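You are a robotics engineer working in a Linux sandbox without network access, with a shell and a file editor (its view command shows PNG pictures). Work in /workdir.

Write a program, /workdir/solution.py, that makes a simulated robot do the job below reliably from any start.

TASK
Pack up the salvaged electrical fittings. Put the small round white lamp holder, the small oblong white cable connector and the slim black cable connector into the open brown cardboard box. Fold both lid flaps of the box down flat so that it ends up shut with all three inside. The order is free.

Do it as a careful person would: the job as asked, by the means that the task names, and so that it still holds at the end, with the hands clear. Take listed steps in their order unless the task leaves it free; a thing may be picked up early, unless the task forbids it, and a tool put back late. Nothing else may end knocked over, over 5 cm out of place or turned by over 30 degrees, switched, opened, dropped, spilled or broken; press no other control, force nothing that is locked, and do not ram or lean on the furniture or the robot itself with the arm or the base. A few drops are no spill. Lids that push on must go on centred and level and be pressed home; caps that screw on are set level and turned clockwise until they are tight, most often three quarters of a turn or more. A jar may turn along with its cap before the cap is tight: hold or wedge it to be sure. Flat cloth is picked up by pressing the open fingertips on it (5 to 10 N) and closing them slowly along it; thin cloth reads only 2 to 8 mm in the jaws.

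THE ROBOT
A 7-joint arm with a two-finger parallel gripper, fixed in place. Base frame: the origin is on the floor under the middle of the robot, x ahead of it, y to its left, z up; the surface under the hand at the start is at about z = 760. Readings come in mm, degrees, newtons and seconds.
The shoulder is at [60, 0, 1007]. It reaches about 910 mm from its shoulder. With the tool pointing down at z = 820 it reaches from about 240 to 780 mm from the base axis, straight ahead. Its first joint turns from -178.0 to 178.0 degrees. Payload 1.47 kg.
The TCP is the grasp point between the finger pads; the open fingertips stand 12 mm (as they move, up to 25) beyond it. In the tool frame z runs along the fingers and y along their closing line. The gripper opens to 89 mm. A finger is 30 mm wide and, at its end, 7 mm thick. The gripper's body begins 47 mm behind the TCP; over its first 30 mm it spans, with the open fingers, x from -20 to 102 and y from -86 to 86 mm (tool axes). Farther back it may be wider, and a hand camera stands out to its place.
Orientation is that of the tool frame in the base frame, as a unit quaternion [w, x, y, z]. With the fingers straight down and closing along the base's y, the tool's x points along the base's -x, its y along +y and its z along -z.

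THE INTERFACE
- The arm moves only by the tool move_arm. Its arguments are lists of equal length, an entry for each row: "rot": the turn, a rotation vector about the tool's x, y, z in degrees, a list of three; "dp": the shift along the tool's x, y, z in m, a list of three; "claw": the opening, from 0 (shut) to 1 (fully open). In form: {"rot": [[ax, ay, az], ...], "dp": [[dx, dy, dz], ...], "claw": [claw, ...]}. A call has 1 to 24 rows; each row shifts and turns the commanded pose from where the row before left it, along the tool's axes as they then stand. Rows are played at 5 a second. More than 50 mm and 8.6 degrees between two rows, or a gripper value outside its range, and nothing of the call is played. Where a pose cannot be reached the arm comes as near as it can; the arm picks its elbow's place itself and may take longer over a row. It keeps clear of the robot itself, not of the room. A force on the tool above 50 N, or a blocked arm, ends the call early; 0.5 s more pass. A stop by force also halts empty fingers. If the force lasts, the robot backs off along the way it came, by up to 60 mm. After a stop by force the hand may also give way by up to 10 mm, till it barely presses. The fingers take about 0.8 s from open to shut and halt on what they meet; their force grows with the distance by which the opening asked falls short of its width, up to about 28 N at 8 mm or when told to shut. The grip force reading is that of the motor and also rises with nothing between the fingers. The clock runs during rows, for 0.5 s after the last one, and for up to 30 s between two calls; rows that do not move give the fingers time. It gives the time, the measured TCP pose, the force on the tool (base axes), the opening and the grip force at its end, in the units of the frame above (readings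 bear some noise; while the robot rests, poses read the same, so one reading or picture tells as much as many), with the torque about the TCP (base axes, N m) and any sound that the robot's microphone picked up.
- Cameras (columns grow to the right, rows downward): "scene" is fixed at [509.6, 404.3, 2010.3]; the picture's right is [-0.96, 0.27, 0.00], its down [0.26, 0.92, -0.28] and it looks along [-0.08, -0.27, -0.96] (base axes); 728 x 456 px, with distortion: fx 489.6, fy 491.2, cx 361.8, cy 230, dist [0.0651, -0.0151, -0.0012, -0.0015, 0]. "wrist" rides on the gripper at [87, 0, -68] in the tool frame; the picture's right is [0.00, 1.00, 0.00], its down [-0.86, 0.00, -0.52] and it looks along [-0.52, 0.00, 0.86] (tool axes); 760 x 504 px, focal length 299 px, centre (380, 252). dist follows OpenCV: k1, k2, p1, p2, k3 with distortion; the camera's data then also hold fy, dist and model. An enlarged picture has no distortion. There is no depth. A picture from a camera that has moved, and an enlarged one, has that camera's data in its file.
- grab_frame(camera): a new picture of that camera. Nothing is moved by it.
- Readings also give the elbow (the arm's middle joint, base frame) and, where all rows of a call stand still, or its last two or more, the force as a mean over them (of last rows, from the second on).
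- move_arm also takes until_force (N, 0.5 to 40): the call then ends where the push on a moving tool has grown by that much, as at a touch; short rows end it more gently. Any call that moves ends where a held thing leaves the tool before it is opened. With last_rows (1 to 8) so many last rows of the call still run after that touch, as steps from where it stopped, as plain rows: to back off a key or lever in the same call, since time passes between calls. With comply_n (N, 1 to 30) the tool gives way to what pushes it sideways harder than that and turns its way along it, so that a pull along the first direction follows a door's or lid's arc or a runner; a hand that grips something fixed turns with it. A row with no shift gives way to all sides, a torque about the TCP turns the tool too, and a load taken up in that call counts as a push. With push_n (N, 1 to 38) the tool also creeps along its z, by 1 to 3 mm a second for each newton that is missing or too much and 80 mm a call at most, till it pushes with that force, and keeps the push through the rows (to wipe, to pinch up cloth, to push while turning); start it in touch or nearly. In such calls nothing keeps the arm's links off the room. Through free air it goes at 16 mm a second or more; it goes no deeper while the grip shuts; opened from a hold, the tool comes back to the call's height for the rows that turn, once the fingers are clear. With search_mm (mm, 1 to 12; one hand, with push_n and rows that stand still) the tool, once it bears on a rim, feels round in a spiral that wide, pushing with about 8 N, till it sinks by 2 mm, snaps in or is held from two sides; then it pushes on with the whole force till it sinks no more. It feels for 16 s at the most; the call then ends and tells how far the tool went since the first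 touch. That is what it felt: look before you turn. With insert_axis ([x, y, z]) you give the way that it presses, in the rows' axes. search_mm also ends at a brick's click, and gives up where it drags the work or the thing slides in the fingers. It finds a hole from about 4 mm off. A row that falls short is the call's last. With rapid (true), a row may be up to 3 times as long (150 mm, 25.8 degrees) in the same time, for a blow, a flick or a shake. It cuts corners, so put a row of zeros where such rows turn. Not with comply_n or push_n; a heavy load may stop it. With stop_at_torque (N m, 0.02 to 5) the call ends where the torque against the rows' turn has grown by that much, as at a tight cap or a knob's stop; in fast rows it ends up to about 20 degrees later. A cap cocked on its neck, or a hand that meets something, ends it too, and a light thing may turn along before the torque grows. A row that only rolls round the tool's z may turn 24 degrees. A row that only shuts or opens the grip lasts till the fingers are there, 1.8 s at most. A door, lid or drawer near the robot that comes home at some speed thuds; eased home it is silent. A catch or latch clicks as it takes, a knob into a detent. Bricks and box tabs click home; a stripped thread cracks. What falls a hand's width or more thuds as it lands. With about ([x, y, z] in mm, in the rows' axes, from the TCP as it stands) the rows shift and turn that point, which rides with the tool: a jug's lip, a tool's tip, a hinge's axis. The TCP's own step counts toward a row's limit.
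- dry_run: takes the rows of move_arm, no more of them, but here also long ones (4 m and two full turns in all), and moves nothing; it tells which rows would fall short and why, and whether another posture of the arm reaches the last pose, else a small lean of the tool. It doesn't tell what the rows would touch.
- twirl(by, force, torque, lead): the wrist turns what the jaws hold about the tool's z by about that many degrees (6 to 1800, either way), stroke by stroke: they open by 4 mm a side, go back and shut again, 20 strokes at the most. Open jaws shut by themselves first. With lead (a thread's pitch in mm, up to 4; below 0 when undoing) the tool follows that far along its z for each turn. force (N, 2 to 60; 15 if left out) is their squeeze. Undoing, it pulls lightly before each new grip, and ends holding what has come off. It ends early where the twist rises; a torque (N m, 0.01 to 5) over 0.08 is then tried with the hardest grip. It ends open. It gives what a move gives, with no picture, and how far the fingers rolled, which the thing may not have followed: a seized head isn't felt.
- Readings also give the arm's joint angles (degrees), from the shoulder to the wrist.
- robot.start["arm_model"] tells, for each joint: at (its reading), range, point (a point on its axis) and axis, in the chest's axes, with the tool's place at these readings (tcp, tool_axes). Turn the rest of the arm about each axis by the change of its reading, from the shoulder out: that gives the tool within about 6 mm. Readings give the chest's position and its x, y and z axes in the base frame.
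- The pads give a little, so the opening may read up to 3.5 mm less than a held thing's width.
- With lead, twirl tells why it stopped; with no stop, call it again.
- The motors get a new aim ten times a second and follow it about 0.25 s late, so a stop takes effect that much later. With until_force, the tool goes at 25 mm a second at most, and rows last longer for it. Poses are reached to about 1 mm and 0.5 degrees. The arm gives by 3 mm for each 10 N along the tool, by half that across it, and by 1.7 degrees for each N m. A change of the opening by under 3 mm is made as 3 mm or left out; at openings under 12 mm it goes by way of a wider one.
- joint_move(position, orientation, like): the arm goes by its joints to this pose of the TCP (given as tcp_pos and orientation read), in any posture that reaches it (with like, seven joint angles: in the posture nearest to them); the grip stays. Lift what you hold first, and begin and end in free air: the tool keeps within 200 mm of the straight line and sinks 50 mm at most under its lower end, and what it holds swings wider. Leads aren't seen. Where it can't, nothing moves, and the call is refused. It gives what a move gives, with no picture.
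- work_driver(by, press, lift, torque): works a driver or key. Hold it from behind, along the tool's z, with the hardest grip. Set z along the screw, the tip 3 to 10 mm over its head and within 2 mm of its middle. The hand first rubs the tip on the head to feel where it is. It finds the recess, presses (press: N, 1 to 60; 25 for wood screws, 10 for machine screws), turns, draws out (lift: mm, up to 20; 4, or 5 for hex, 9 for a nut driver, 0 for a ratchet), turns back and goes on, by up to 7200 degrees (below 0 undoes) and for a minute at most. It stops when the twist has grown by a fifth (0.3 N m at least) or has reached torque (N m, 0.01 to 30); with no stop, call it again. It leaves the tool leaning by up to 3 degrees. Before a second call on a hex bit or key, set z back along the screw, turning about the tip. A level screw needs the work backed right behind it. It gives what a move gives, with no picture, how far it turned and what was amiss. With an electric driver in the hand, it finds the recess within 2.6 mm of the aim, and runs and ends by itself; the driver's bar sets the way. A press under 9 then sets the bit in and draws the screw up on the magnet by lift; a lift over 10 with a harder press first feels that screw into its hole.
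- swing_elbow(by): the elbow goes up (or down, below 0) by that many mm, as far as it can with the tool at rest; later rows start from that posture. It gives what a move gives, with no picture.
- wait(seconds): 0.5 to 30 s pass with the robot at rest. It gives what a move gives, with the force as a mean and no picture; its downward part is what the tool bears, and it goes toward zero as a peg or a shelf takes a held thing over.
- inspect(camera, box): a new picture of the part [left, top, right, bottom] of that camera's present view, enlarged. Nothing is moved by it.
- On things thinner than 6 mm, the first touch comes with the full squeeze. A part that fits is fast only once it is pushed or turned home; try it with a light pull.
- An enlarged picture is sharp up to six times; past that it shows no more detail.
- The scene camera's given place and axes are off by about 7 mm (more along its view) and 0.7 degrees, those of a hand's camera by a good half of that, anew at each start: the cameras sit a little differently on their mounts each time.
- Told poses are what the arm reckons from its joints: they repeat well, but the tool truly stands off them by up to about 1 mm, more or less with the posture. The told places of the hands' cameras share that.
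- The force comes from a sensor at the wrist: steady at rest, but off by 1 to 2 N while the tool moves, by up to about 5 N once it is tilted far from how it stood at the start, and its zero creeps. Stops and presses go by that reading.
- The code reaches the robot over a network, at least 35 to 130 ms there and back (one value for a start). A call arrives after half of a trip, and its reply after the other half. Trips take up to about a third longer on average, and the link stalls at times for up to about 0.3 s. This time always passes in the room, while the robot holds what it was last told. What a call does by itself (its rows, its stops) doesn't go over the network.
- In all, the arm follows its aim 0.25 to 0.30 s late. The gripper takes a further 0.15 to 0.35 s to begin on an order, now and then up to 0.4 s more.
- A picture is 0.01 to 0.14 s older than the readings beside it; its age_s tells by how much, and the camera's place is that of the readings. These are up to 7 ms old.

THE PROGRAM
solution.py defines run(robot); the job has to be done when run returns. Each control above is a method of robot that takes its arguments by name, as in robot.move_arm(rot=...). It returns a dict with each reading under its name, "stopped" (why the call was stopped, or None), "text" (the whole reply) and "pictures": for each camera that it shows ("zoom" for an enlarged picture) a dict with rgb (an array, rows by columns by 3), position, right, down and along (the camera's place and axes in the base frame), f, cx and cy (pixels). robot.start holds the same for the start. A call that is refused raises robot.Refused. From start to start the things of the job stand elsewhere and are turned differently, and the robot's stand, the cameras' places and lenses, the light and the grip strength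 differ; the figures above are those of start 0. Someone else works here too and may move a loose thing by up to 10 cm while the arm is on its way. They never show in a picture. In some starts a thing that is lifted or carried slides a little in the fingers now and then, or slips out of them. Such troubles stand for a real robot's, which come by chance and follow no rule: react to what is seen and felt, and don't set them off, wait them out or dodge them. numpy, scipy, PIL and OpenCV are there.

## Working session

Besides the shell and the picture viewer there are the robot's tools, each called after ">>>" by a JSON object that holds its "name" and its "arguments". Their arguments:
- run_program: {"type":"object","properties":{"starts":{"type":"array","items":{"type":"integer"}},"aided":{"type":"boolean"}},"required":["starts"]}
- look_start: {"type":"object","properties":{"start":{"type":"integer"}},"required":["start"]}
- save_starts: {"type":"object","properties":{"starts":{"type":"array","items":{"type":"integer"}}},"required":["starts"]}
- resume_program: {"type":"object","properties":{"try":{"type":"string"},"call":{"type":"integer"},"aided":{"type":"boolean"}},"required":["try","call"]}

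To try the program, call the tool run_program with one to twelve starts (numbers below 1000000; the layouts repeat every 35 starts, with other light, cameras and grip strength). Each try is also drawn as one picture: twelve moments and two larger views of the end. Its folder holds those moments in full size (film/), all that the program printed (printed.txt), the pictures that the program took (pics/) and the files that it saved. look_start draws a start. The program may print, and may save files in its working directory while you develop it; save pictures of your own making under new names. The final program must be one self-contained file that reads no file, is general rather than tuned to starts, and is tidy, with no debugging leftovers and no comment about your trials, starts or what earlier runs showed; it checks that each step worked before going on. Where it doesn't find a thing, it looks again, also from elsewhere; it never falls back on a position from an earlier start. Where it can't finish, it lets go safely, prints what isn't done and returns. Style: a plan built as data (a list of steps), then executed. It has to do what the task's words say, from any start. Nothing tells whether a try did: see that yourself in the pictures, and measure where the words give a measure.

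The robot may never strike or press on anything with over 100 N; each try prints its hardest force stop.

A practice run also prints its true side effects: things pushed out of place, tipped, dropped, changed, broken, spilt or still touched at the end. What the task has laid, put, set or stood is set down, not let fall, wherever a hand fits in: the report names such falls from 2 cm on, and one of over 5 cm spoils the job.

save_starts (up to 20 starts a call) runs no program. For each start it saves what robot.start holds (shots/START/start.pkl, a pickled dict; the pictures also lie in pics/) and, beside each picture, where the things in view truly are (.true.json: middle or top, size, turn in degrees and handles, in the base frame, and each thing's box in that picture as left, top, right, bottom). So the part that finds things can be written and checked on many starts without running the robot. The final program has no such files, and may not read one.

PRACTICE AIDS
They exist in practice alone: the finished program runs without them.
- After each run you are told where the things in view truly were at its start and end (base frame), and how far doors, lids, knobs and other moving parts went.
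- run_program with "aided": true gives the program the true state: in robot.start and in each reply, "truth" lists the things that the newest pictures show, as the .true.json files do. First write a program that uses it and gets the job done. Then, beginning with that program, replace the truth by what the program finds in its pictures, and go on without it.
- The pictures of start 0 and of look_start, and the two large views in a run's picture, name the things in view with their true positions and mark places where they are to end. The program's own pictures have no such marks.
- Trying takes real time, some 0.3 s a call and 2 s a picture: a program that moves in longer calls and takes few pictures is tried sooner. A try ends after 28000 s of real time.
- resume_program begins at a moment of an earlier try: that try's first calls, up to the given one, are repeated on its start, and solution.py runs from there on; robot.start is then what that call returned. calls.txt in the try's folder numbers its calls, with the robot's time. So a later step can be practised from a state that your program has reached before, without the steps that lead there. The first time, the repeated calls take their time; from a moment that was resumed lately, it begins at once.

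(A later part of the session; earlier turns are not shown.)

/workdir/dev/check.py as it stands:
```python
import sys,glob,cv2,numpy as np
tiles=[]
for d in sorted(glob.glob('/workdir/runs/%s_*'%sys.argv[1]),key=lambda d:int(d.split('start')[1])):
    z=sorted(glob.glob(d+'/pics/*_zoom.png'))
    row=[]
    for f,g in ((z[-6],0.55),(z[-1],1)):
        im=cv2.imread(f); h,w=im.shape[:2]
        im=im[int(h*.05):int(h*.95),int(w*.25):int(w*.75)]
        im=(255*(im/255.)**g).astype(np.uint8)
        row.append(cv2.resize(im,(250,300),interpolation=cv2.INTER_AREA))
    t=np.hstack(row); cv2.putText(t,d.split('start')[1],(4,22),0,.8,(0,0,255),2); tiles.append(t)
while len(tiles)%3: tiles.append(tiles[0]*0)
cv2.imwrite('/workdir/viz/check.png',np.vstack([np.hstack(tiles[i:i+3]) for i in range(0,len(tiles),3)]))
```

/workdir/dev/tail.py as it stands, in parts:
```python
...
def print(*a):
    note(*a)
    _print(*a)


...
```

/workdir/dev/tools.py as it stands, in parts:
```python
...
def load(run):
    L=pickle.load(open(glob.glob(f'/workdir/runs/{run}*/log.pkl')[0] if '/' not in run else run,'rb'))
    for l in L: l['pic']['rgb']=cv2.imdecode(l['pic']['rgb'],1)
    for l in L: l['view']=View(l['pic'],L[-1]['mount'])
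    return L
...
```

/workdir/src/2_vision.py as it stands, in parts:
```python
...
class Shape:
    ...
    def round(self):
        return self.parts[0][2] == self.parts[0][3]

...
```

View /workdir/viz/check.png

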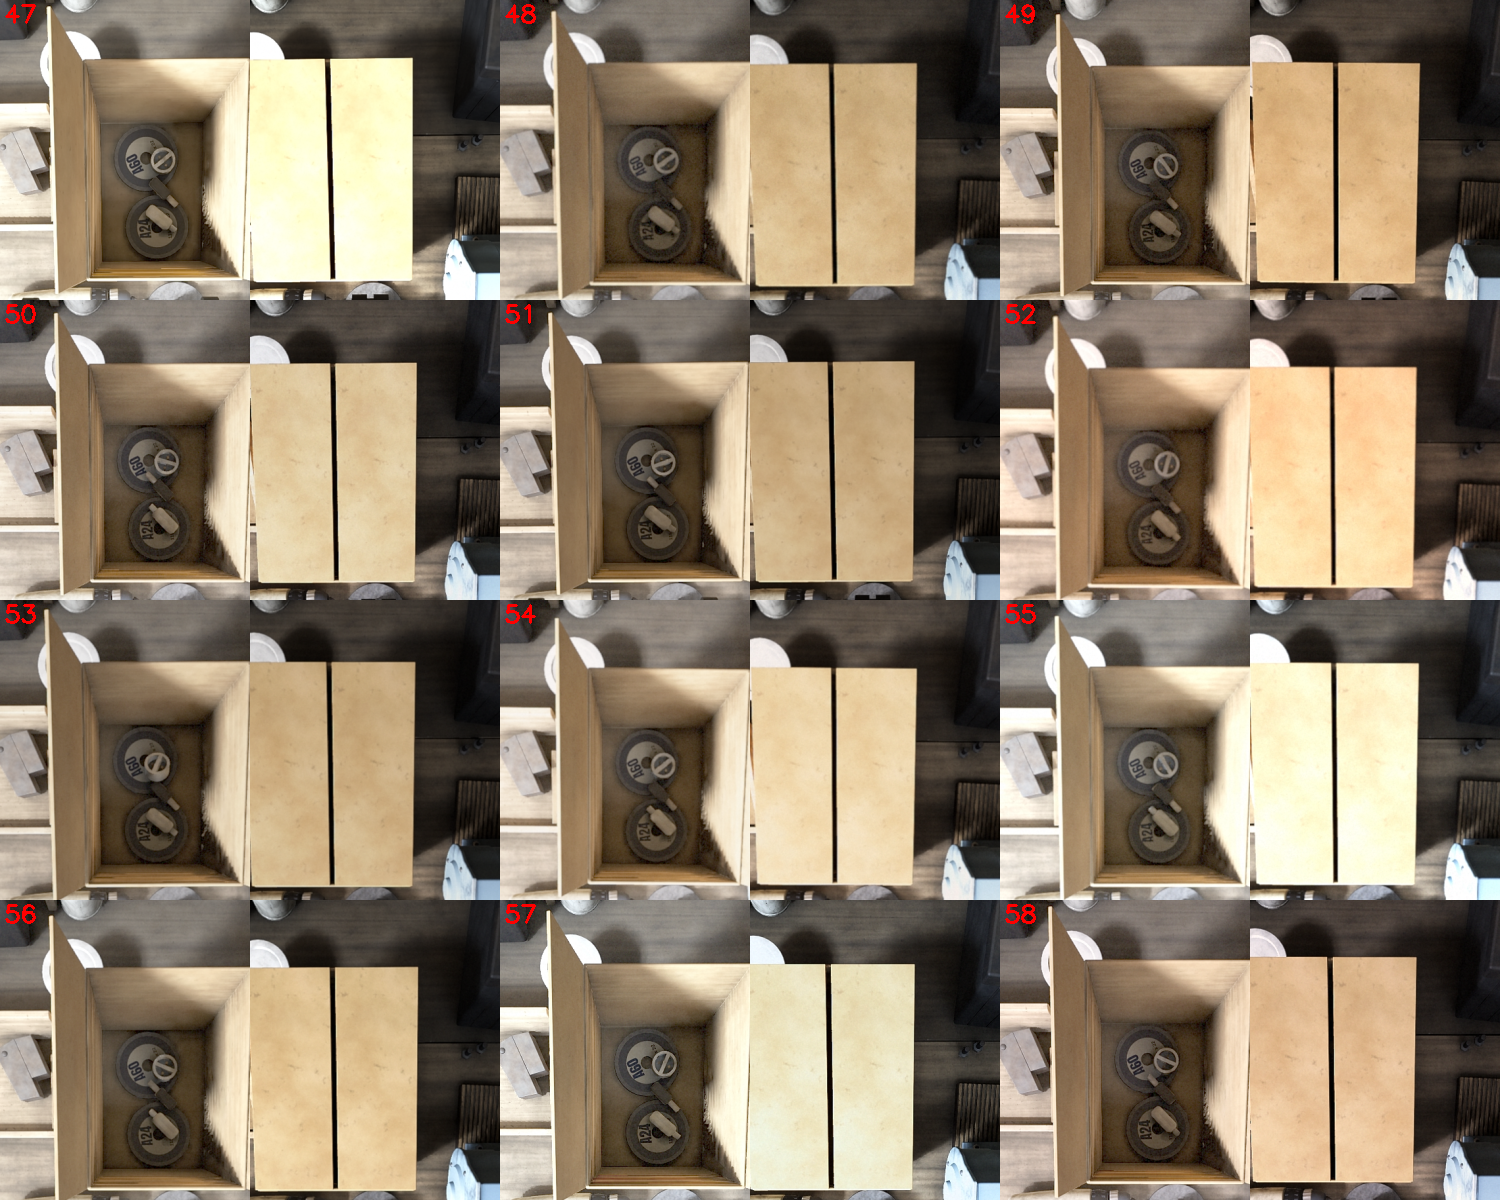

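>>> {"name": "run_program", "arguments": {"starts": [59,60,61,62,63,64,65,66,67,68,69,70], "aided": false}}

```text
start 59: the program ran to its end; ended at 303 s after 141 calls; force stops 0; side effects: none; picture: runs/021_start59/film.png
truly, at the start (base frame, mm): white lamp holder middle [516.0, 347.0, 772.0], turned 50.0 degrees; cardboard box top [660.0, -180.0, 764.0], turned 0.0 degrees; white cable connector middle [423.0, 416.0, 769.0], turned 96.0 degrees; black cable connector middle [531.0, 276.0, 767.0], turned 44.0 degrees; back box flap middle [660.0, -76.0, 1025.0], turned to 100.0 degrees (shut 0.0, open 150.0); front box flap middle [660.0, -284.0, 1025.0], turned to 100.0 degrees (shut 0.0, open 150.0)
truly, at the end (base frame, mm): back box flap middle [660.0, -131.0, 981.0], turned to -0.0 degrees (shut 0.0, open 150.0); front box flap middle [660.0, -229.0, 981.0], turned to -0.0 degrees (shut 0.0, open 150.0); bench grinder switch middle [441.0, -376.0, 888.0], turned to 0.0 degrees (shut 0.0, open 60.0); cardboard box middle [660.0, -180.0, 869.0], turned 0.0 degrees
truly, parts that move: back box flap turns from 0 (shut) to 150 (open) degrees: 100 at the start, -0 to 100 on the way, -0 at the end; front box flap turns from 0 (shut) to 150 (open) degrees: 100 at the start, -0 to 100.1 on the way, -0 at the end; drill direction switch slides from 0 (shut) to 5 (open) mm: 0 at the start, 0 to 0 on the way, 0 at the end; drill trigger slides from 0 (shut) to 8 (open) mm: -0 at the start, -0 to -0 on the way, -0 at the end; drill torque collar turns from 0 (shut) to 120 (open) degrees: 0 at the start, 0 to 0 on the way, 0 at the end; bench grinder switch turns from 0 (shut) to 60 (open) degrees: 0 at the start, 0 to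 0 on the way, 0 at the end; spindle lock button slides from 0 (shut) to 3 (open) mm: -0 at the start, -0 to -0 on the way, -0 at the end; drill chuck turns from 0 (shut) to 360 (open) degrees: 0 at the start, 0 to 0 on the way, 0 at the end
Done: the three fittings are in the box, and it is shut.

start 60: the program ran to its end; ended at 303 s after 141 calls; force stops 0; side effects: none; picture: runs/021_start60/film.png
truly, at the start (base frame, mm): white lamp holder middle [551.0, 157.0, 772.0], turned 70.0 degrees; cardboard box top [660.0, -130.0, 764.0], turned 0.0 degrees; white cable connector middle [369.0, 429.0, 769.0], turned 114.0 degrees; black cable connector middle [445.0, 310.0, 767.0], turned 30.0 degrees; back box flap middle [660.0, -26.0, 1025.0], turned to 100.0 degrees (shut 0.0, open 150.0); front box flap middle [660.0, -234.0, 1025.0], turned to 100.0 degrees (shut 0.0, open 150.0); drill direction switch middle [445.0, 32.0, 809.0], slid to 0.0 (shut 0.0, open 5.0); spindle lock button middle [439.0, -179.0, 844.0], slid to -0.0 (shut 0.0, open 3.0); angle grinder switch middle [358.0, -130.0, 817.0], slid to -0.0 (shut 0.0, open 9.0); drill trigger middle [419.0, 16.0, 793.0], slid to -0.0 (shut 0.0, open 8.0); electric drill middle [392.0, 50.0, 797.0], turned -90.0 degrees; drill torque collar middle [468.0, -37.0, 790.0], turned to 0.0 degrees (shut 0.0, open 120.0); drill chuck middle [471.0, -71.0, 790.0], turned to 0.0 degrees (shut 0.0, open 360.0)
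truly, at the end (base frame, mm): white lamp holder middle [712.0, -148.0, 782.0], turned -150.0 degrees; white cable connector middle [619.0, -144.0, 779.0], turned 135.0 degrees; black cable connector middle [668.0, -144.0, 777.0], turned 45.0 degrees; back box flap middle [660.0, -81.0, 981.0], turned to -0.0 degrees (shut 0.0, open 150.0); front box flap middle [660.0, -179.0, 981.0], turned to -0.0 degrees (shut 0.0, open 150.0); bench grinder switch middle [441.0, -326.0, 888.0], turned to 0.0 degrees (shut 0.0, open 60.0); cardboard box middle [660.0, -130.0, 869.0], turned 0.0 degrees
truly, parts that move: back box flap turns from 0 (shut) to 150 (open) degrees: 100 at the start, -0 to 100 on the way, -0 at the end; front box flap turns from 0 (shut) to 150 (open) degrees: 100 at the start, -0 to 100.1 on the way, -0 at the end; drill direction switch slides from 0 (shut) to 5 (open) mm: 0 at the start, 0 to 0 on the way, 0 at the end; spindle lock button slides from 0 (shut) to 3 (open) mm: -0 at the start, -0 to -0 on the way, -0 at the end; angle grinder switch slides from 0 (shut) to 9 (open) mm: -0 at the start, -0 to -0 on the way, -0 at the end; drill trigger slides from 0 (shut) to 8 (open) mm: -0 at the start, -0 to -0 on the way, -0 at the end; drill torque collar turns from 0 (shut) to 120 (open) degrees: 0 at the start, 0 to 0 on the way, 0 at the end; drill chuck turns from 0 (shut) to 360 (open) degrees: 0 at the start, 0 to 0 on the way, 0 at the end
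Done: the three fittings are in the box, and it is shut.

start 61: the program ran to its end; ended at 293 s after 141 calls; force stops 0; side effects: none; picture: runs/021_start61/film.png
truly, at the start (base frame, mm): white lamp holder middle [534.0, 118.0, 772.0], turned -156.0 degrees; cardboard box top [660.0, -180.0, 764.0], turned 0.0 degrees; white cable connector middle [366.0, 439.0, 769.0], turned 32.0 degrees; black cable connector middle [528.0, 270.0, 767.0], turned 32.0 degrees; back box flap middle [660.0, -76.0, 1025.0], turned to 100.0 degrees (shut 0.0, open 150.0); front box flap middle [660.0, -284.0, 1025.0], turned to 100.0 degrees (shut 0.0, open 150.0)
truly, at the end (base frame, mm): white lamp holder middle [712.0, -197.0, 782.0], turned -21.0 degrees; white cable connector middle [612.0, -203.0, 779.0], turned -44.0 degrees; black cable connector middle [669.0, -192.0, 777.0], turned 45.0 degrees; back box flap middle [660.0, -131.0, 981.0], turned to -0.0 degrees (shut 0.0, open 150.0); front box flap middle [660.0, -229.0, 981.0], turned to -0.0 degrees (shut 0.0, open 150.0); bench grinder switch middle [441.0, -376.0, 888.0], turned to 0.0 degrees (shut 0.0, open 60.0); cardboard box middle [660.0, -180.0, 869.0], turned 0.0 degrees
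truly, parts that move: back box flap turns from 0 (shut) to 150 (open) degrees: 100 at the start, -0 to 100 on the way, -0 at the end; front box flap turns from 0 (shut) to 150 (open) degrees: 100 at the start, -0 to 100.1 on the way, -0 at the end; drill direction switch slides from 0 (shut) to 5 (open) mm: 0 at the start, 0 to 0 on the way, 0 at the end; drill trigger slides from 0 (shut) to 8 (open) mm: -0 at the start, -0 to -0 on the way, -0 at the end; drill torque collar turns from 0 (shut) to 120 (open) degrees: 0 at the start, 0 to 0 on the way, 0 at the end; bench grinder switch turns from 0 (shut) to 60 (open) degrees: 0 at the start, 0 to 0 on the way, 0 at the end; spindle lock button slides from 0 (shut) to 3 (open) mm: -0 at the start, -0 to -0 on the way, -0 at the end; drill chuck turns from 0 (shut) to 360 (open) degrees: 0 at the start, 0 to 0 on the way, 0 at the end
Done: the three fittings are in the box, and it is shut.

start 62: the program ran to its end; ended at 322 s after 159 calls; force stops 0; side effects: none; picture: runs/021_start62/film.png
truly, at the start (base frame, mm): white lamp holder middle [529.0, 365.0, 772.0], turned 143.0 degrees; cardboard box top [660.0, -80.0, 764.0], turned 0.0 degrees; white cable connector middle [378.0, 352.0, 769.0], turned -63.0 degrees; black cable connector middle [414.0, 550.0, 767.0], turned -85.0 degrees; back box flap middle [660.0, 24.0, 1025.0], turned to 100.0 degrees (shut 0.0, open 150.0); front box flap middle [660.0, -184.0, 1025.0], turned to 100.0 degrees (shut 0.0, open 150.0)
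truly, at the end (base frame, mm): white lamp holder middle [713.0, -98.0, 782.0], turned -105.0 degrees; white cable connector middle [611.0, -101.0, 779.0], turned -39.0 degrees; black cable connector middle [659.0, -103.0, 777.0], turned -135.0 degrees; back box flap middle [660.0, -31.0, 981.0], turned to -0.0 degrees (shut 0.0, open 150.0); front box flap middle [660.0, -129.0, 981.0], turned to -0.0 degrees (shut 0.0, open 150.0); bench grinder switch middle [441.0, -276.0, 888.0], turned to 0.0 degrees (shut 0.0, open 60.0); cardboard box middle [660.0, -80.0, 869.0], turned 0.0 degrees
truly, parts that move: back box flap turns from 0 (shut) to 150 (open) degrees: 100 at the start, -0 to 100 on the way, -0 at the end; front box flap turns from 0 (shut) to 150 (open) degrees: 100 at the start, -0 to 100.1 on the way, -0 at the end; spindle lock button slides from 0 (shut) to 3 (open) mm: -0 at the start, -0 to -0 on the way, -0 at the end; bench grinder switch turns from 0 (shut) to 60 (open) degrees: 0 at the start, 0 to 0 on the way, 0 at the end; angle grinder switch slides from 0 (shut) to 9 (open) mm: -0 at the start, -0 to -0 on the way, -0 at the end; drill direction switch slides from 0 (shut) to 5 (open) mm: 0 at the start, 0 to 0 on the way, 0 at the end; drill trigger slides from 0 (shut) to 8 (open) mm: -0 at the start, -0 to -0 on the way, -0 at the end; drill torque collar turns from 0 (shut) to 120 (open) degrees: 0 at the start, 0 to 0 on the way, 0 at the end
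Setback (put the white lamp holder into the box): the fingers did not close on the white lamp holder
Done: the three fittings are in the box, and it is shut.

start 63: the program ran to its end; ended at 291 s after 141 calls; force stops 0; side effects: none; picture: runs/021_start63/film.png
truly, at the start (base frame, mm): white lamp holder middle [547.0, 122.0, 772.0], turned 24.0 degrees; cardboard box top [660.0, -80.0, 764.0], turned 0.0 degrees; white cable connector middle [324.0, 344.0, 769.0], turned -132.0 degrees; black cable connector middle [450.0, 501.0, 767.0], turned 79.0 degrees; back box flap middle [660.0, 24.0, 1025.0], turned to 100.0 degrees (shut 0.0, open 150.0); front box flap middle [660.0, -184.0, 1025.0], turned to 100.0 degrees (shut 0.0, open 150.0); drill direction switch middle [445.0, 82.0, 809.0], slid to 0.0 (shut 0.0, open 5.0); spindle lock button middle [439.0, -129.0, 844.0], slid to -0.0 (shut 0.0, open 3.0); drill trigger middle [419.0, 66.0, 793.0], slid to -0.0 (shut 0.0, open 8.0); angle grinder switch middle [358.0, -80.0, 817.0], slid to -0.0 (shut 0.0, open 9.0); electric drill middle [392.0, 100.0, 797.0], turned -90.0 degrees; drill torque collar middle [468.0, 13.0, 790.0], turned to 0.0 degrees (shut 0.0, open 120.0); drill chuck middle [471.0, -21.0, 790.0], turned to 0.0 degrees (shut 0.0, open 360.0)
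truly, at the end (base frame, mm): back box flap middle [660.0, -31.0, 981.0], turned to -0.0 degrees (shut 0.0, open 150.0); front box flap middle [660.0, -129.0, 981.0], turned to -0.0 degrees (shut 0.0, open 150.0); bench grinder switch middle [441.0, -276.0, 888.0], turned to 0.0 degrees (shut 0.0, open 60.0)
truly, parts that move: back box flap turns from 0 (shut) to 150 (open) degrees: 100 at the start, -0 to 100 on the way, -0 at the end; front box flap turns from 0 (shut) to 150 (open) degrees: 100 at the start, -0 to 100.1 on the way, -0 at the end; drill direction switch slides from 0 (shut) to 5 (open) mm: 0 at the start, 0 to 0 on the way, 0 at the end; spindle lock button slides from 0 (shut) to 3 (open) mm: -0 at the start, -0 to -0 on the way, -0 at the end; drill trigger slides from 0 (shut) to 8 (open) mm: -0 at the start, -0 to -0 on the way, -0 at the end; angle grinder switch slides from 0 (shut) to 9 (open) mm: -0 at the start, -0 to -0 on the way, -0 at the end; drill torque collar turns from 0 (shut) to 120 (open) degrees: 0 at the start, 0 to 0 on the way, 0 at the end; drill chuck turns from 0 (shut) to 360 (open) degrees: 0 at the start, 0 to 0 on the way, 0 at the end
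Done: the three fittings are in the box, and it is shut.

start 64: the program ran to its end; ended at 334 s after 160 calls; force stops 0; side effects: none; picture: runs/021_start64/film.png
truly, at the start (base frame, mm): white lamp holder middle [526.0, 177.0, 772.0], turned -90.0 degrees; cardboard box top [660.0, -180.0, 764.0], turned 0.0 degrees; white cable connector middle [441.0, 310.0, 769.0], turned -54.0 degrees; black cable connector middle [553.0, 303.0, 767.0], turned 109.0 degrees; back box flap middle [660.0, -76.0, 1025.0], turned to 100.0 degrees (shut 0.0, open 150.0); front box flap middle [660.0, -284.0, 1025.0], turned to 100.0 degrees (shut 0.0, open 150.0); spindle lock button middle [439.0, -229.0, 844.0], slid to -0.0 (shut 0.0, open 3.0); angle grinder switch middle [358.0, -180.0, 817.0], slid to -0.0 (shut 0.0, open 9.0); drill direction switch middle [445.0, -18.0, 809.0], slid to 0.0 (shut 0.0, open 5.0); angle grinder middle [346.0, -267.0, 806.0], turned -90.0 degrees; bench grinder switch middle [441.0, -376.0, 888.0], turned to 0.0 degrees (shut 0.0, open 60.0); drill trigger middle [419.0, -34.0, 793.0], slid to -0.0 (shut 0.0, open 8.0); drill torque collar middle [468.0, -87.0, 790.0], turned to 0.0 degrees (shut 0.0, open 120.0); drill chuck middle [471.0, -121.0, 790.0], turned to 0.0 degrees (shut 0.0, open 360.0); electric drill middle [392.0, 0.0, 797.0], turned -90.0 degrees
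truly, at the end (base frame, mm): white lamp holder middle [712.0, -198.0, 782.0], turned 31.0 degrees; white cable connector middle [613.0, -202.0, 779.0], turned -45.0 degrees; black cable connector middle [661.0, -202.0, 777.0], turned -135.0 degrees; back box flap middle [660.0, -131.0, 981.0], turned to -0.0 degrees (shut 0.0, open 150.0); front box flap middle [660.0, -229.0, 981.0], turned to -0.0 degrees (shut 0.0, open 150.0); bench grinder switch middle [441.0, -376.0, 888.0], turned to 0.0 degrees (shut 0.0, open 60.0)
truly, parts that move: back box flap turns from 0 (shut) to 150 (open) degrees: 100 at the start, -0 to 100 on the way, -0 at the end; front box flap turns from 0 (shut) to 150 (open) degrees: 100 at the start, -0 to 100.1 on the way, -0 at the end; spindle lock button slides from 0 (shut) to 3 (open) mm: -0 at the start, -0 to -0 on the way, -0 at the end; angle grinder switch slides from 0 (shut) to 9 (open) mm: -0 at the start, -0 to -0 on the way, -0 at the end; drill direction switch slides from 0 (shut) to 5 (open) mm: 0 at the start, 0 to 0 on the way, 0 at the end; bench grinder switch turns from 0 (shut) to 60 (open) degrees: 0 at the start, 0 to 0 on the way, 0 at the end; drill trigger slides from 0 (shut) to 8 (open) mm: -0 at the start, -0 to -0 on the way, -0 at the end; drill torque collar turns from 0 (shut) to 120 (open) degrees: 0 at the start, 0 to 0 on the way, 0 at the end
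Setback (put the black cable connector into the box): the arm was stopped: stopped in row 8: the held thing left the tool; the commanded pose is now the measured one
Done: the three fittings are in the box, and it is shut.

start 65: the program ran to its end; ended at 285 s after 141 calls; force stops 0; side effects: none; picture: runs/021_start65/film.png
truly, at the start (base frame, mm): white lamp holder middle [504.0, 259.0, 772.0], turned 137.0 degrees; cardboard box top [660.0, -180.0, 764.0], turned 0.0 degrees; white cable connector middle [363.0, 169.0, 769.0], turned 3.0 degrees; black cable connector middle [430.0, 248.0, 767.0], turned -3.0 degrees; back box flap middle [660.0, -76.0, 1025.0], turned to 100.0 degrees (shut 0.0, open 150.0); front box flap middle [660.0, -284.0, 1025.0], turned to 100.0 degrees (shut 0.0, open 150.0); drill direction switch middle [445.0, -18.0, 809.0], slid to 0.0 (shut 0.0, open 5.0); electric drill middle [392.0, 0.0, 797.0], turned -90.0 degrees; drill trigger middle [419.0, -34.0, 793.0], slid to -0.0 (shut 0.0, open 8.0)
truly, at the end (base frame, mm): white lamp holder middle [714.0, -197.0, 782.0], turned -119.0 degrees; white cable connector middle [612.0, -201.0, 779.0], turned -38.0 degrees; black cable connector middle [669.0, -194.0, 777.0], turned 45.0 degrees; back box flap middle [660.0, -131.0, 981.0], turned to -0.0 degrees (shut 0.0, open 150.0); front box flap middle [660.0, -229.0, 981.0], turned to -0.0 degrees (shut 0.0, open 150.0); bench grinder switch middle [441.0, -376.0, 888.0], turned to 0.0 degrees (shut 0.0, open 60.0); cardboard box middle [660.0, -180.0, 869.0], turned 0.0 degrees
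truly, parts that move: back box flap turns from 0 (shut) to 150 (open) degrees: 100 at the start, -0 to 100 on the way, -0 at the end; front box flap turns from 0 (shut) to 150 (open) degrees: 100 at the start, -0 to 100.1 on the way, -0 at the end; drill direction switch slides from 0 (shut) to 5 (open) mm: 0 at the start, 0 to 0 on the way, 0 at the end; drill trigger slides from 0 (shut) to 8 (open) mm: -0 at the start, -0 to -0 on the way, -0 at the end; drill torque collar turns from 0 (shut) to 120 (open) degrees: 0 at the start, 0 to 0 on the way, 0 at the end; bench grinder switch turns from 0 (shut) to 60 (open) degrees: 0 at the start, 0 to 0 on the way, 0 at the end; angle grinder switch slides from 0 (shut) to 9 (open) mm: -0 at the start, -0 to -0 on the way, -0 at the end; drill chuck turns from 0 (shut) to 360 (open) degrees: 0 at the start, 0 to 0 on the way, 0 at the end
Done: the three fittings are in the box, and it is shut.

start 66: the program ran to its end; ended at 296 s after 141 calls; force stops 0; side effects: none; picture: runs/021_start66/film.png
truly, at the start (base frame, mm): white lamp holder middle [546.0, 55.0, 772.0], turned -123.0 degrees; cardboard box top [660.0, -130.0, 764.0], turned 0.0 degrees; white cable connector middle [411.0, 330.0, 769.0], turned 179.0 degrees; black cable connector middle [445.0, 188.0, 767.0], turned -62.0 degrees; back box flap middle [660.0, -26.0, 1025.0], turned to 100.0 degrees (shut 0.0, open 150.0); front box flap middle [660.0, -234.0, 1025.0], turned to 100.0 degrees (shut 0.0, open 150.0); drill direction switch middle [445.0, 32.0, 809.0], slid to 0.0 (shut 0.0, open 5.0); angle grinder switch middle [358.0, -130.0, 817.0], slid to -0.0 (shut 0.0, open 9.0); electric drill middle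 [392.0, 50.0, 797.0], turned -90.0 degrees; drill trigger middle [419.0, 16.0, 793.0], slid to -0.0 (shut 0.0, open 8.0); spindle lock button middle [439.0, -179.0, 844.0], slid to -0.0 (shut 0.0, open 3.0)
truly, at the end (base frame, mm): white lamp holder middle [713.0, -149.0, 782.0], turned 29.0 degrees; white cable connector middle [619.0, -147.0, 779.0], turned 135.0 degrees; black cable connector middle [660.0, -154.0, 777.0], turned -135.0 degrees; back box flap middle [660.0, -81.0, 981.0], turned to -0.0 degrees (shut 0.0, open 150.0); front box flap middle [660.0, -179.0, 981.0], turned to -0.0 degrees (shut 0.0, open 150.0); bench grinder switch middle [441.0, -326.0, 888.0], turned to 0.0 degrees (shut 0.0, open 60.0); cardboard box middle [660.0, -130.0, 869.0], turned 0.0 degrees
truly, parts that move: back box flap turns from 0 (shut) to 150 (open) degrees: 100 at the start, -0 to 100 on the way, -0 at the end; front box flap turns from 0 (shut) to 150 (open) degrees: 100 at the start, -0 to 100.1 on the way, -0 at the end; drill direction switch slides from 0 (shut) to 5 (open) mm: 0 at the start, 0 to 0 on the way, 0 at the end; angle grinder switch slides from 0 (shut) to 9 (open) mm: -0 at the start, -0 to -0 on the way, -0 at the end; drill trigger slides from 0 (shut) to 8 (open) mm: -0 at the start, -0 to -0 on the way, -0 at the end; spindle lock button slides from 0 (shut) to 3 (open) mm: -0 at the start, -0 to -0 on the way, -0 at the end; drill torque collar turns from 0 (shut) to 120 (open) degrees: 0 at the start, 0 to 0 on the way, 0 at the end; drill chuck turns from 0 (shut) to 360 (open) degrees: 0 at the start, 0 to 0 on the way, 0 at the end
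Done: the three fittings are in the box, and it is shut.

start 67: the program ran to its end; ended at 296 s after 141 calls; force stops 0; side effects: none; picture: runs/021_start67/film.png
truly, at the start (base frame, mm): white lamp holder middle [543.0, 187.0, 772.0], turned -67.0 degrees; cardboard box top [660.0, -130.0, 764.0], turned 0.0 degrees; white cable connector middle [387.0, 203.0, 769.0], turned 63.0 degrees; black cable connector middle [468.0, 387.0, 767.0], turned -165.0 degrees; back box flap middle [660.0, -26.0, 1025.0], turned to 100.0 degrees (shut 0.0, open 150.0); front box flap middle [660.0, -234.0, 1025.0], turned to 100.0 degrees (shut 0.0, open 150.0)
truly, at the end (base frame, mm): white lamp holder middle [714.0, -147.0, 782.0], turned 54.0 degrees; white cable connector middle [619.0, -144.0, 779.0], turned 135.0 degrees; black cable connector middle [660.0, -151.0, 777.0], turned -135.0 degrees; back box flap middle [660.0, -81.0, 981.0], turned to -0.0 degrees (shut 0.0, open 150.0); front box flap middle [660.0, -179.0, 981.0], turned to -0.0 degrees (shut 0.0, open 150.0); bench grinder switch middle [441.0, -326.0, 888.0], turned to 0.0 degrees (shut 0.0, open 60.0); cardboard box middle [660.0, -130.0, 869.0], turned 0.0 degrees
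truly, parts that move: back box flap turns from 0 (shut) to 150 (open) degrees: 100 at the start, -0 to 100 on the way, -0 at the end; front box flap turns from 0 (shut) to 150 (open) degrees: 100 at the start, -0 to 100.1 on the way, -0 at the end; spindle lock button slides from 0 (shut) to 3 (open) mm: -0 at the start, -0 to -0 on the way, -0 at the end; drill direction switch slides from 0 (shut) to 5 (open) mm: 0 at the start, 0 to 0 on the way, 0 at the end; drill trigger slides from 0 (shut) to 8 (open) mm: -0 at the start, -0 to -0 on the way, -0 at the end; angle grinder switch slides from 0 (shut) to 9 (open) mm: -0 at the start, -0 to -0 on the way, -0 at the end; drill torque collar turns from 0 (shut) to 120 (open) degrees: 0 at the start, 0 to 0 on the way, 0 at the end; drill chuck turns from 0 (shut) to 360 (open) degrees: 0 at the start, 0 to 0 on the way, 0 at the end
Done: the three fittings are in the box, and it is shut.

start 68: the program ran to its end; ended at 300 s after 141 calls; force stops 0; side effects: none; picture: runs/021_start68/film.png
truly, at the start (base frame, mm): white lamp holder middle [497.0, 183.0, 772.0], turned 13.0 degrees; cardboard box top [660.0, -180.0, 764.0], turned 0.0 degrees; white cable connector middle [437.0, 270.0, 769.0], turned -123.0 degrees; black cable connector middle [541.0, 286.0, 767.0], turned -91.0 degrees; back box flap middle [660.0, -76.0, 1025.0], turned to 100.0 degrees (shut 0.0, open 150.0); front box flap middle [660.0, -284.0, 1025.0], turned to 100.0 degrees (shut 0.0, open 150.0); bench grinder switch middle [441.0, -376.0, 888.0], turned to 0.0 degrees (shut 0.0, open 60.0); spindle lock button middle [439.0, -229.0, 844.0], slid to -0.0 (shut 0.0, open 3.0); angle grinder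 switch middle [358.0, -180.0, 817.0], slid to -0.0 (shut 0.0, open 9.0); angle grinder middle [346.0, -267.0, 806.0], turned -90.0 degrees; grinding wheel middle [390.0, -540.0, 868.0], turned to 0.0 degrees (shut 0.0, open 360.0); grinding disc middle [443.0, -226.0, 767.0], turned to -0.0 degrees (shut 0.0, open 360.0); drill chuck middle [471.0, -121.0, 790.0], turned to 0.0 degrees (shut 0.0, open 360.0)
truly, at the end (base frame, mm): white lamp holder middle [714.0, -199.0, 782.0], turned 118.0 degrees; white cable connector middle [611.0, -201.0, 779.0], turned -40.0 degrees; black cable connector middle [660.0, -202.0, 777.0], turned -135.0 degrees; back box flap middle [660.0, -131.0, 981.0], turned to -0.0 degrees (shut 0.0, open 150.0); front box flap middle [660.0, -229.0, 981.0], turned to -0.0 degrees (shut 0.0, open 150.0); bench grinder switch middle [441.0, -376.0, 888.0], turned to 0.0 degrees (shut 0.0, open 60.0)
truly, parts that move: back box flap turns from 0 (shut) to 150 (open) degrees: 100 at the start, -0 to 100.1 on the way, -0 at the end; front box flap turns from 0 (shut) to 150 (open) degrees: 100 at the start, -0 to 100.1 on the way, -0 at the end; bench grinder switch turns from 0 (shut) to 60 (open) degrees: 0 at the start, 0 to 0 on the way, 0 at the end; spindle lock button slides from 0 (shut) to 3 (open) mm: -0 at the start, -0 to -0 on the way, -0 at the end; angle grinder switch slides from 0 (shut) to 9 (open) mm: -0 at the start, -0 to -0 on the way, -0 at the end; grinding wheel turns from 0 (shut) to 360 (open) degrees: 0 at the start, 0 to 0 on the way, 0 at the end; grinding disc turns from 0 (shut) to 360 (open) degrees: -0 at the start, -0 to -0 on the way, -0 at the end; drill chuck turns from 0 (shut) to 360 (open)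 degrees: 0 at the start, 0 to 0 on the way, 0 at the end
Done: the three fittings are in the box, and it is shut.

start 69: the program ran to its end; ended at 324 s after 159 calls; force stops 0; side effects: none; picture: runs/021_start69/film.png
truly, at the start (base frame, mm): white lamp holder middle [529.0, 371.0, 772.0], turned -134.0 degrees; cardboard box top [660.0, -80.0, 764.0], turned 0.0 degrees; white cable connector middle [335.0, 454.0, 769.0], turned -106.0 degrees; black cable connector middle [465.0, 516.0, 767.0], turned 50.0 degrees; back box flap middle [660.0, 24.0, 1025.0], turned to 100.0 degrees (shut 0.0, open 150.0); front box flap middle [660.0, -184.0, 1025.0], turned to 100.0 degrees (shut 0.0, open 150.0)
truly, at the end (base frame, mm): white lamp holder middle [713.0, -98.0, 782.0], turned 45.0 degrees; white cable connector middle [612.0, -100.0, 779.0], turned -37.0 degrees; back box flap middle [660.0, -31.0, 981.0], turned to -0.0 degrees (shut 0.0, open 150.0); front box flap middle [660.0, -129.0, 981.0], turned to -0.0 degrees (shut 0.0, open 150.0); bench grinder switch middle [441.0, -276.0, 888.0], turned to 0.0 degrees (shut 0.0, open 60.0); cardboard box middle [660.0, -80.0, 869.0], turned 0.0 degrees
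truly, parts that move: back box flap turns from 0 (shut) to 150 (open) degrees: 100 at the start, -0 to 100.1 on the way, -0 at the end; front box flap turns from 0 (shut) to 150 (open) degrees: 100 at the start, -0 to 100.1 on the way, -0 at the end; spindle lock button slides from 0 (shut) to 3 (open) mm: -0 at the start, -0 to -0 on the way, -0 at the end; bench grinder switch turns from 0 (shut) to 60 (open) degrees: 0 at the start, 0 to 0 on the way, 0 at the end; angle grinder switch slides from 0 (shut) to 9 (open) mm: -0 at the start, -0 to -0 on the way, -0 at the end; drill direction switch slides from 0 (shut) to 5 (open) mm: 0 at the start, 0 to 0 on the way, 0 at the end; drill trigger slides from 0 (shut) to 8 (open) mm: -0 at the start, -0 to -0 on the way, -0 at the end; drill torque collar turns from 0 (shut) to 120 (open) degrees: 0 at the start, 0 to 0 on the way, 0 at the end
Setback (put the white lamp holder into the box): the fingers did not close on the white lamp holder
Done: the three fittings are in the box, and it is shut.

start 70: the program ran to its end; ended at 288 s after 141 calls; force stops 0; side effects: none; picture: runs/021_start70/film.png
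truly, at the start (base frame, mm): white lamp holder middle [544.0, 278.0, 772.0], turned 43.0 degrees; white cable connector middle [370.0, 318.0, 769.0], turned -126.0 degrees; black cable connector middle [390.0, 485.0, 767.0], turned 66.0 degrees; back box flap middle [660.0, -76.0, 1025.0], turned to 100.0 degrees (shut 0.0, open 150.0); front box flap middle [660.0, -284.0, 1025.0], turned to 100.0 degrees (shut 0.0, open 150.0)
truly, at the end (base frame, mm): back box flap middle [660.0, -131.0, 981.0], turned to -0.0 degrees (shut 0.0, open 150.0); front box flap middle [660.0, -229.0, 981.0], turned to -0.0 degrees (shut 0.0, open 150.0); bench grinder switch middle [441.0, -376.0, 888.0], turned to 0.0 degrees (shut 0.0, open 60.0); cardboard box middle [660.0, -180.0, 869.0], turned 0.0 degrees
truly, parts that move: back box flap turns from 0 (shut) to 150 (open) degrees: 100 at the start, -0 to 100.1 on the way, -0 at the end; front box flap turns from 0 (shut) to 150 (open) degrees: 100 at the start, -0 to 100.1 on the way, -0 at the end; drill direction switch slides from 0 (shut) to 5 (open) mm: 0 at the start, 0 to 0 on the way, 0 at the end; drill trigger slides from 0 (shut) to 8 (open) mm: -0 at the start, -0 to -0 on the way, -0 at the end; drill torque collar turns from 0 (shut) to 120 (open) degrees: 0 at the start, 0 to 0 on the way, 0 at the end; bench grinder switch turns from 0 (shut) to 60 (open) degrees: 0 at the start, 0 to 0 on the way, 0 at the end; spindle lock button slides from 0 (shut) to 3 (open) mm: -0 at the start, -0 to -0 on the way, -0 at the end; drill chuck turns from 0 (shut) to 360 (open) degrees: 0 at the start, 0 to 0 on the way, 0 at the end
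Done: the three fittings are in the box, and it is shut.
```

```bash
cd /workdir && python3 - <<'E'
import glob,cv2,json,numpy as np
z=sorted(glob.glob('runs/020_start47/pics/*_zoom.png'))
for i,f in enumerate(z):
    j=json.load(open(f[:-3]+'json')); print(i,f[-12:-9],np.round(j['position']),end=' | ')
E
```

```text
0 017 [ 675.   11. 1380.] | 1 019 [ 675.  -90. 1381.] | 2 022 [ 650.  -29. 1381.] | 3 024 [ 650. -130. 1381.] | 4 027 [ 449.  130. 1331.] | 5 029 [ 449.  420. 1331.] | 6 032 [ 374.  404. 1230.] | 7 034 [ 290.  458. 1230.] | 8 036 [ 360.  473. 1230.] | 9 042 [443. 448. 960.] | 10 050 [ 649.  -29. 1381.] | 11 052 [ 649. -129. 1382.] | 12 064 [ 650.  -28. 1380.] | 13 066 [ 650. -127. 1381.] | 14 069 [ 450.  130. 1331.] | 15 071 [ 450.  420. 1332.] | 16 074 [ 527.  353. 1231.] | 17 076 [ 461.  426. 1230.] | 18 078 [ 530.  423. 1231.] | 19 083 [624. 408. 960.] | 20 091 [ 648.  -29. 1381.] | 21 093 [ 649. -129. 1381.] | 22 103 [ 649.  -29. 1381.] | 23 105 [ 649. -128. 1381.] | 24 107 [ 450.  131. 1331.] | 25 110 [ 451.  420. 1331.] | 26 112 [ 560.  296. 1231.] | 27 114 [ 501.  377. 1231.] | 28 116 [ 572.  365. 1230.] | 29 121 [664. 420. 958.] | 30 128 [ 449.  129. 1330.] | 31 130 [ 449.  421. 1331.] | 32 133 [ 523.  216. 1231.] | 33 135 [ 472.  303. 1231.] | 34 137 [ 541.  284. 1231.] | 35 141 [633. 338. 959.] | 36 148 [ 649.  -29. 1381.] | 37 150 [ 649. -129. 1380.] | 38 164 [ 649.  -29. 1381.] | 39 166 [ 650. -130. 1380.] | 40 168 [ 649.  -30. 1381.] | 41 170 [ 650. -130. 1381.] | 42 179 [ 649.  -28. 1381.] | 43 181 [ 649. -127. 1382.] | 44 189 [ 650.  -27. 1381.] | 45 191 [ 649. -128. 1380.] | 
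```

```bash
cd /workdir; python3 dev/check.py 021; python3 - <<'E'
import glob,cv2,json,numpy as np
rows=[]
for run,a,b in (('020_start47',28,34),('021_start62',28,34),('021_start69',28,34),('021_start64',18,24)):
    z=sorted(glob.glob(f'runs/{run}/pics/*_zoom.png'))
    row=[]
    for k in (a,b):
        j=json.load(open(z[k][:-3]+'json')); im=cv2.imread(z[k])
        eye=np.array(j['position']); R=np.array([j['right'],j['down'],j['along']])
        K=np.array([[j['f'],0,j['cx']],[0,j['f'],j['cy']],[0,0,1]])
        if k==a: low=eye[:2]-170
        P=np.c_[[1,0,0],[0,1,0],np.r_[low,780]-eye]
        t=cv2.warpPerspective(im,K@R@P,(340,340),flags=cv2.INTER_LINEAR|cv2.WARP_INVERSE_MAP)
        for g in range(0,340,50):
            cv2.line(t,(g,0),(g,6),(0,0,255),1); cv2.line(t,(0,g),(6,g),(0,0,255),1)
        cv2.putText(t,run[-2:]+(' before' if k==a else ' after'),(8,28),0,.7,(0,0,255),2); row.append(t)
    rows.append(np.hstack(row))
cv2.imwrite('viz/miss.png',np.vstack([np.hstack(rows[:2]),np.hstack(rows[2:])]))
E
```

```text
(no output)
```

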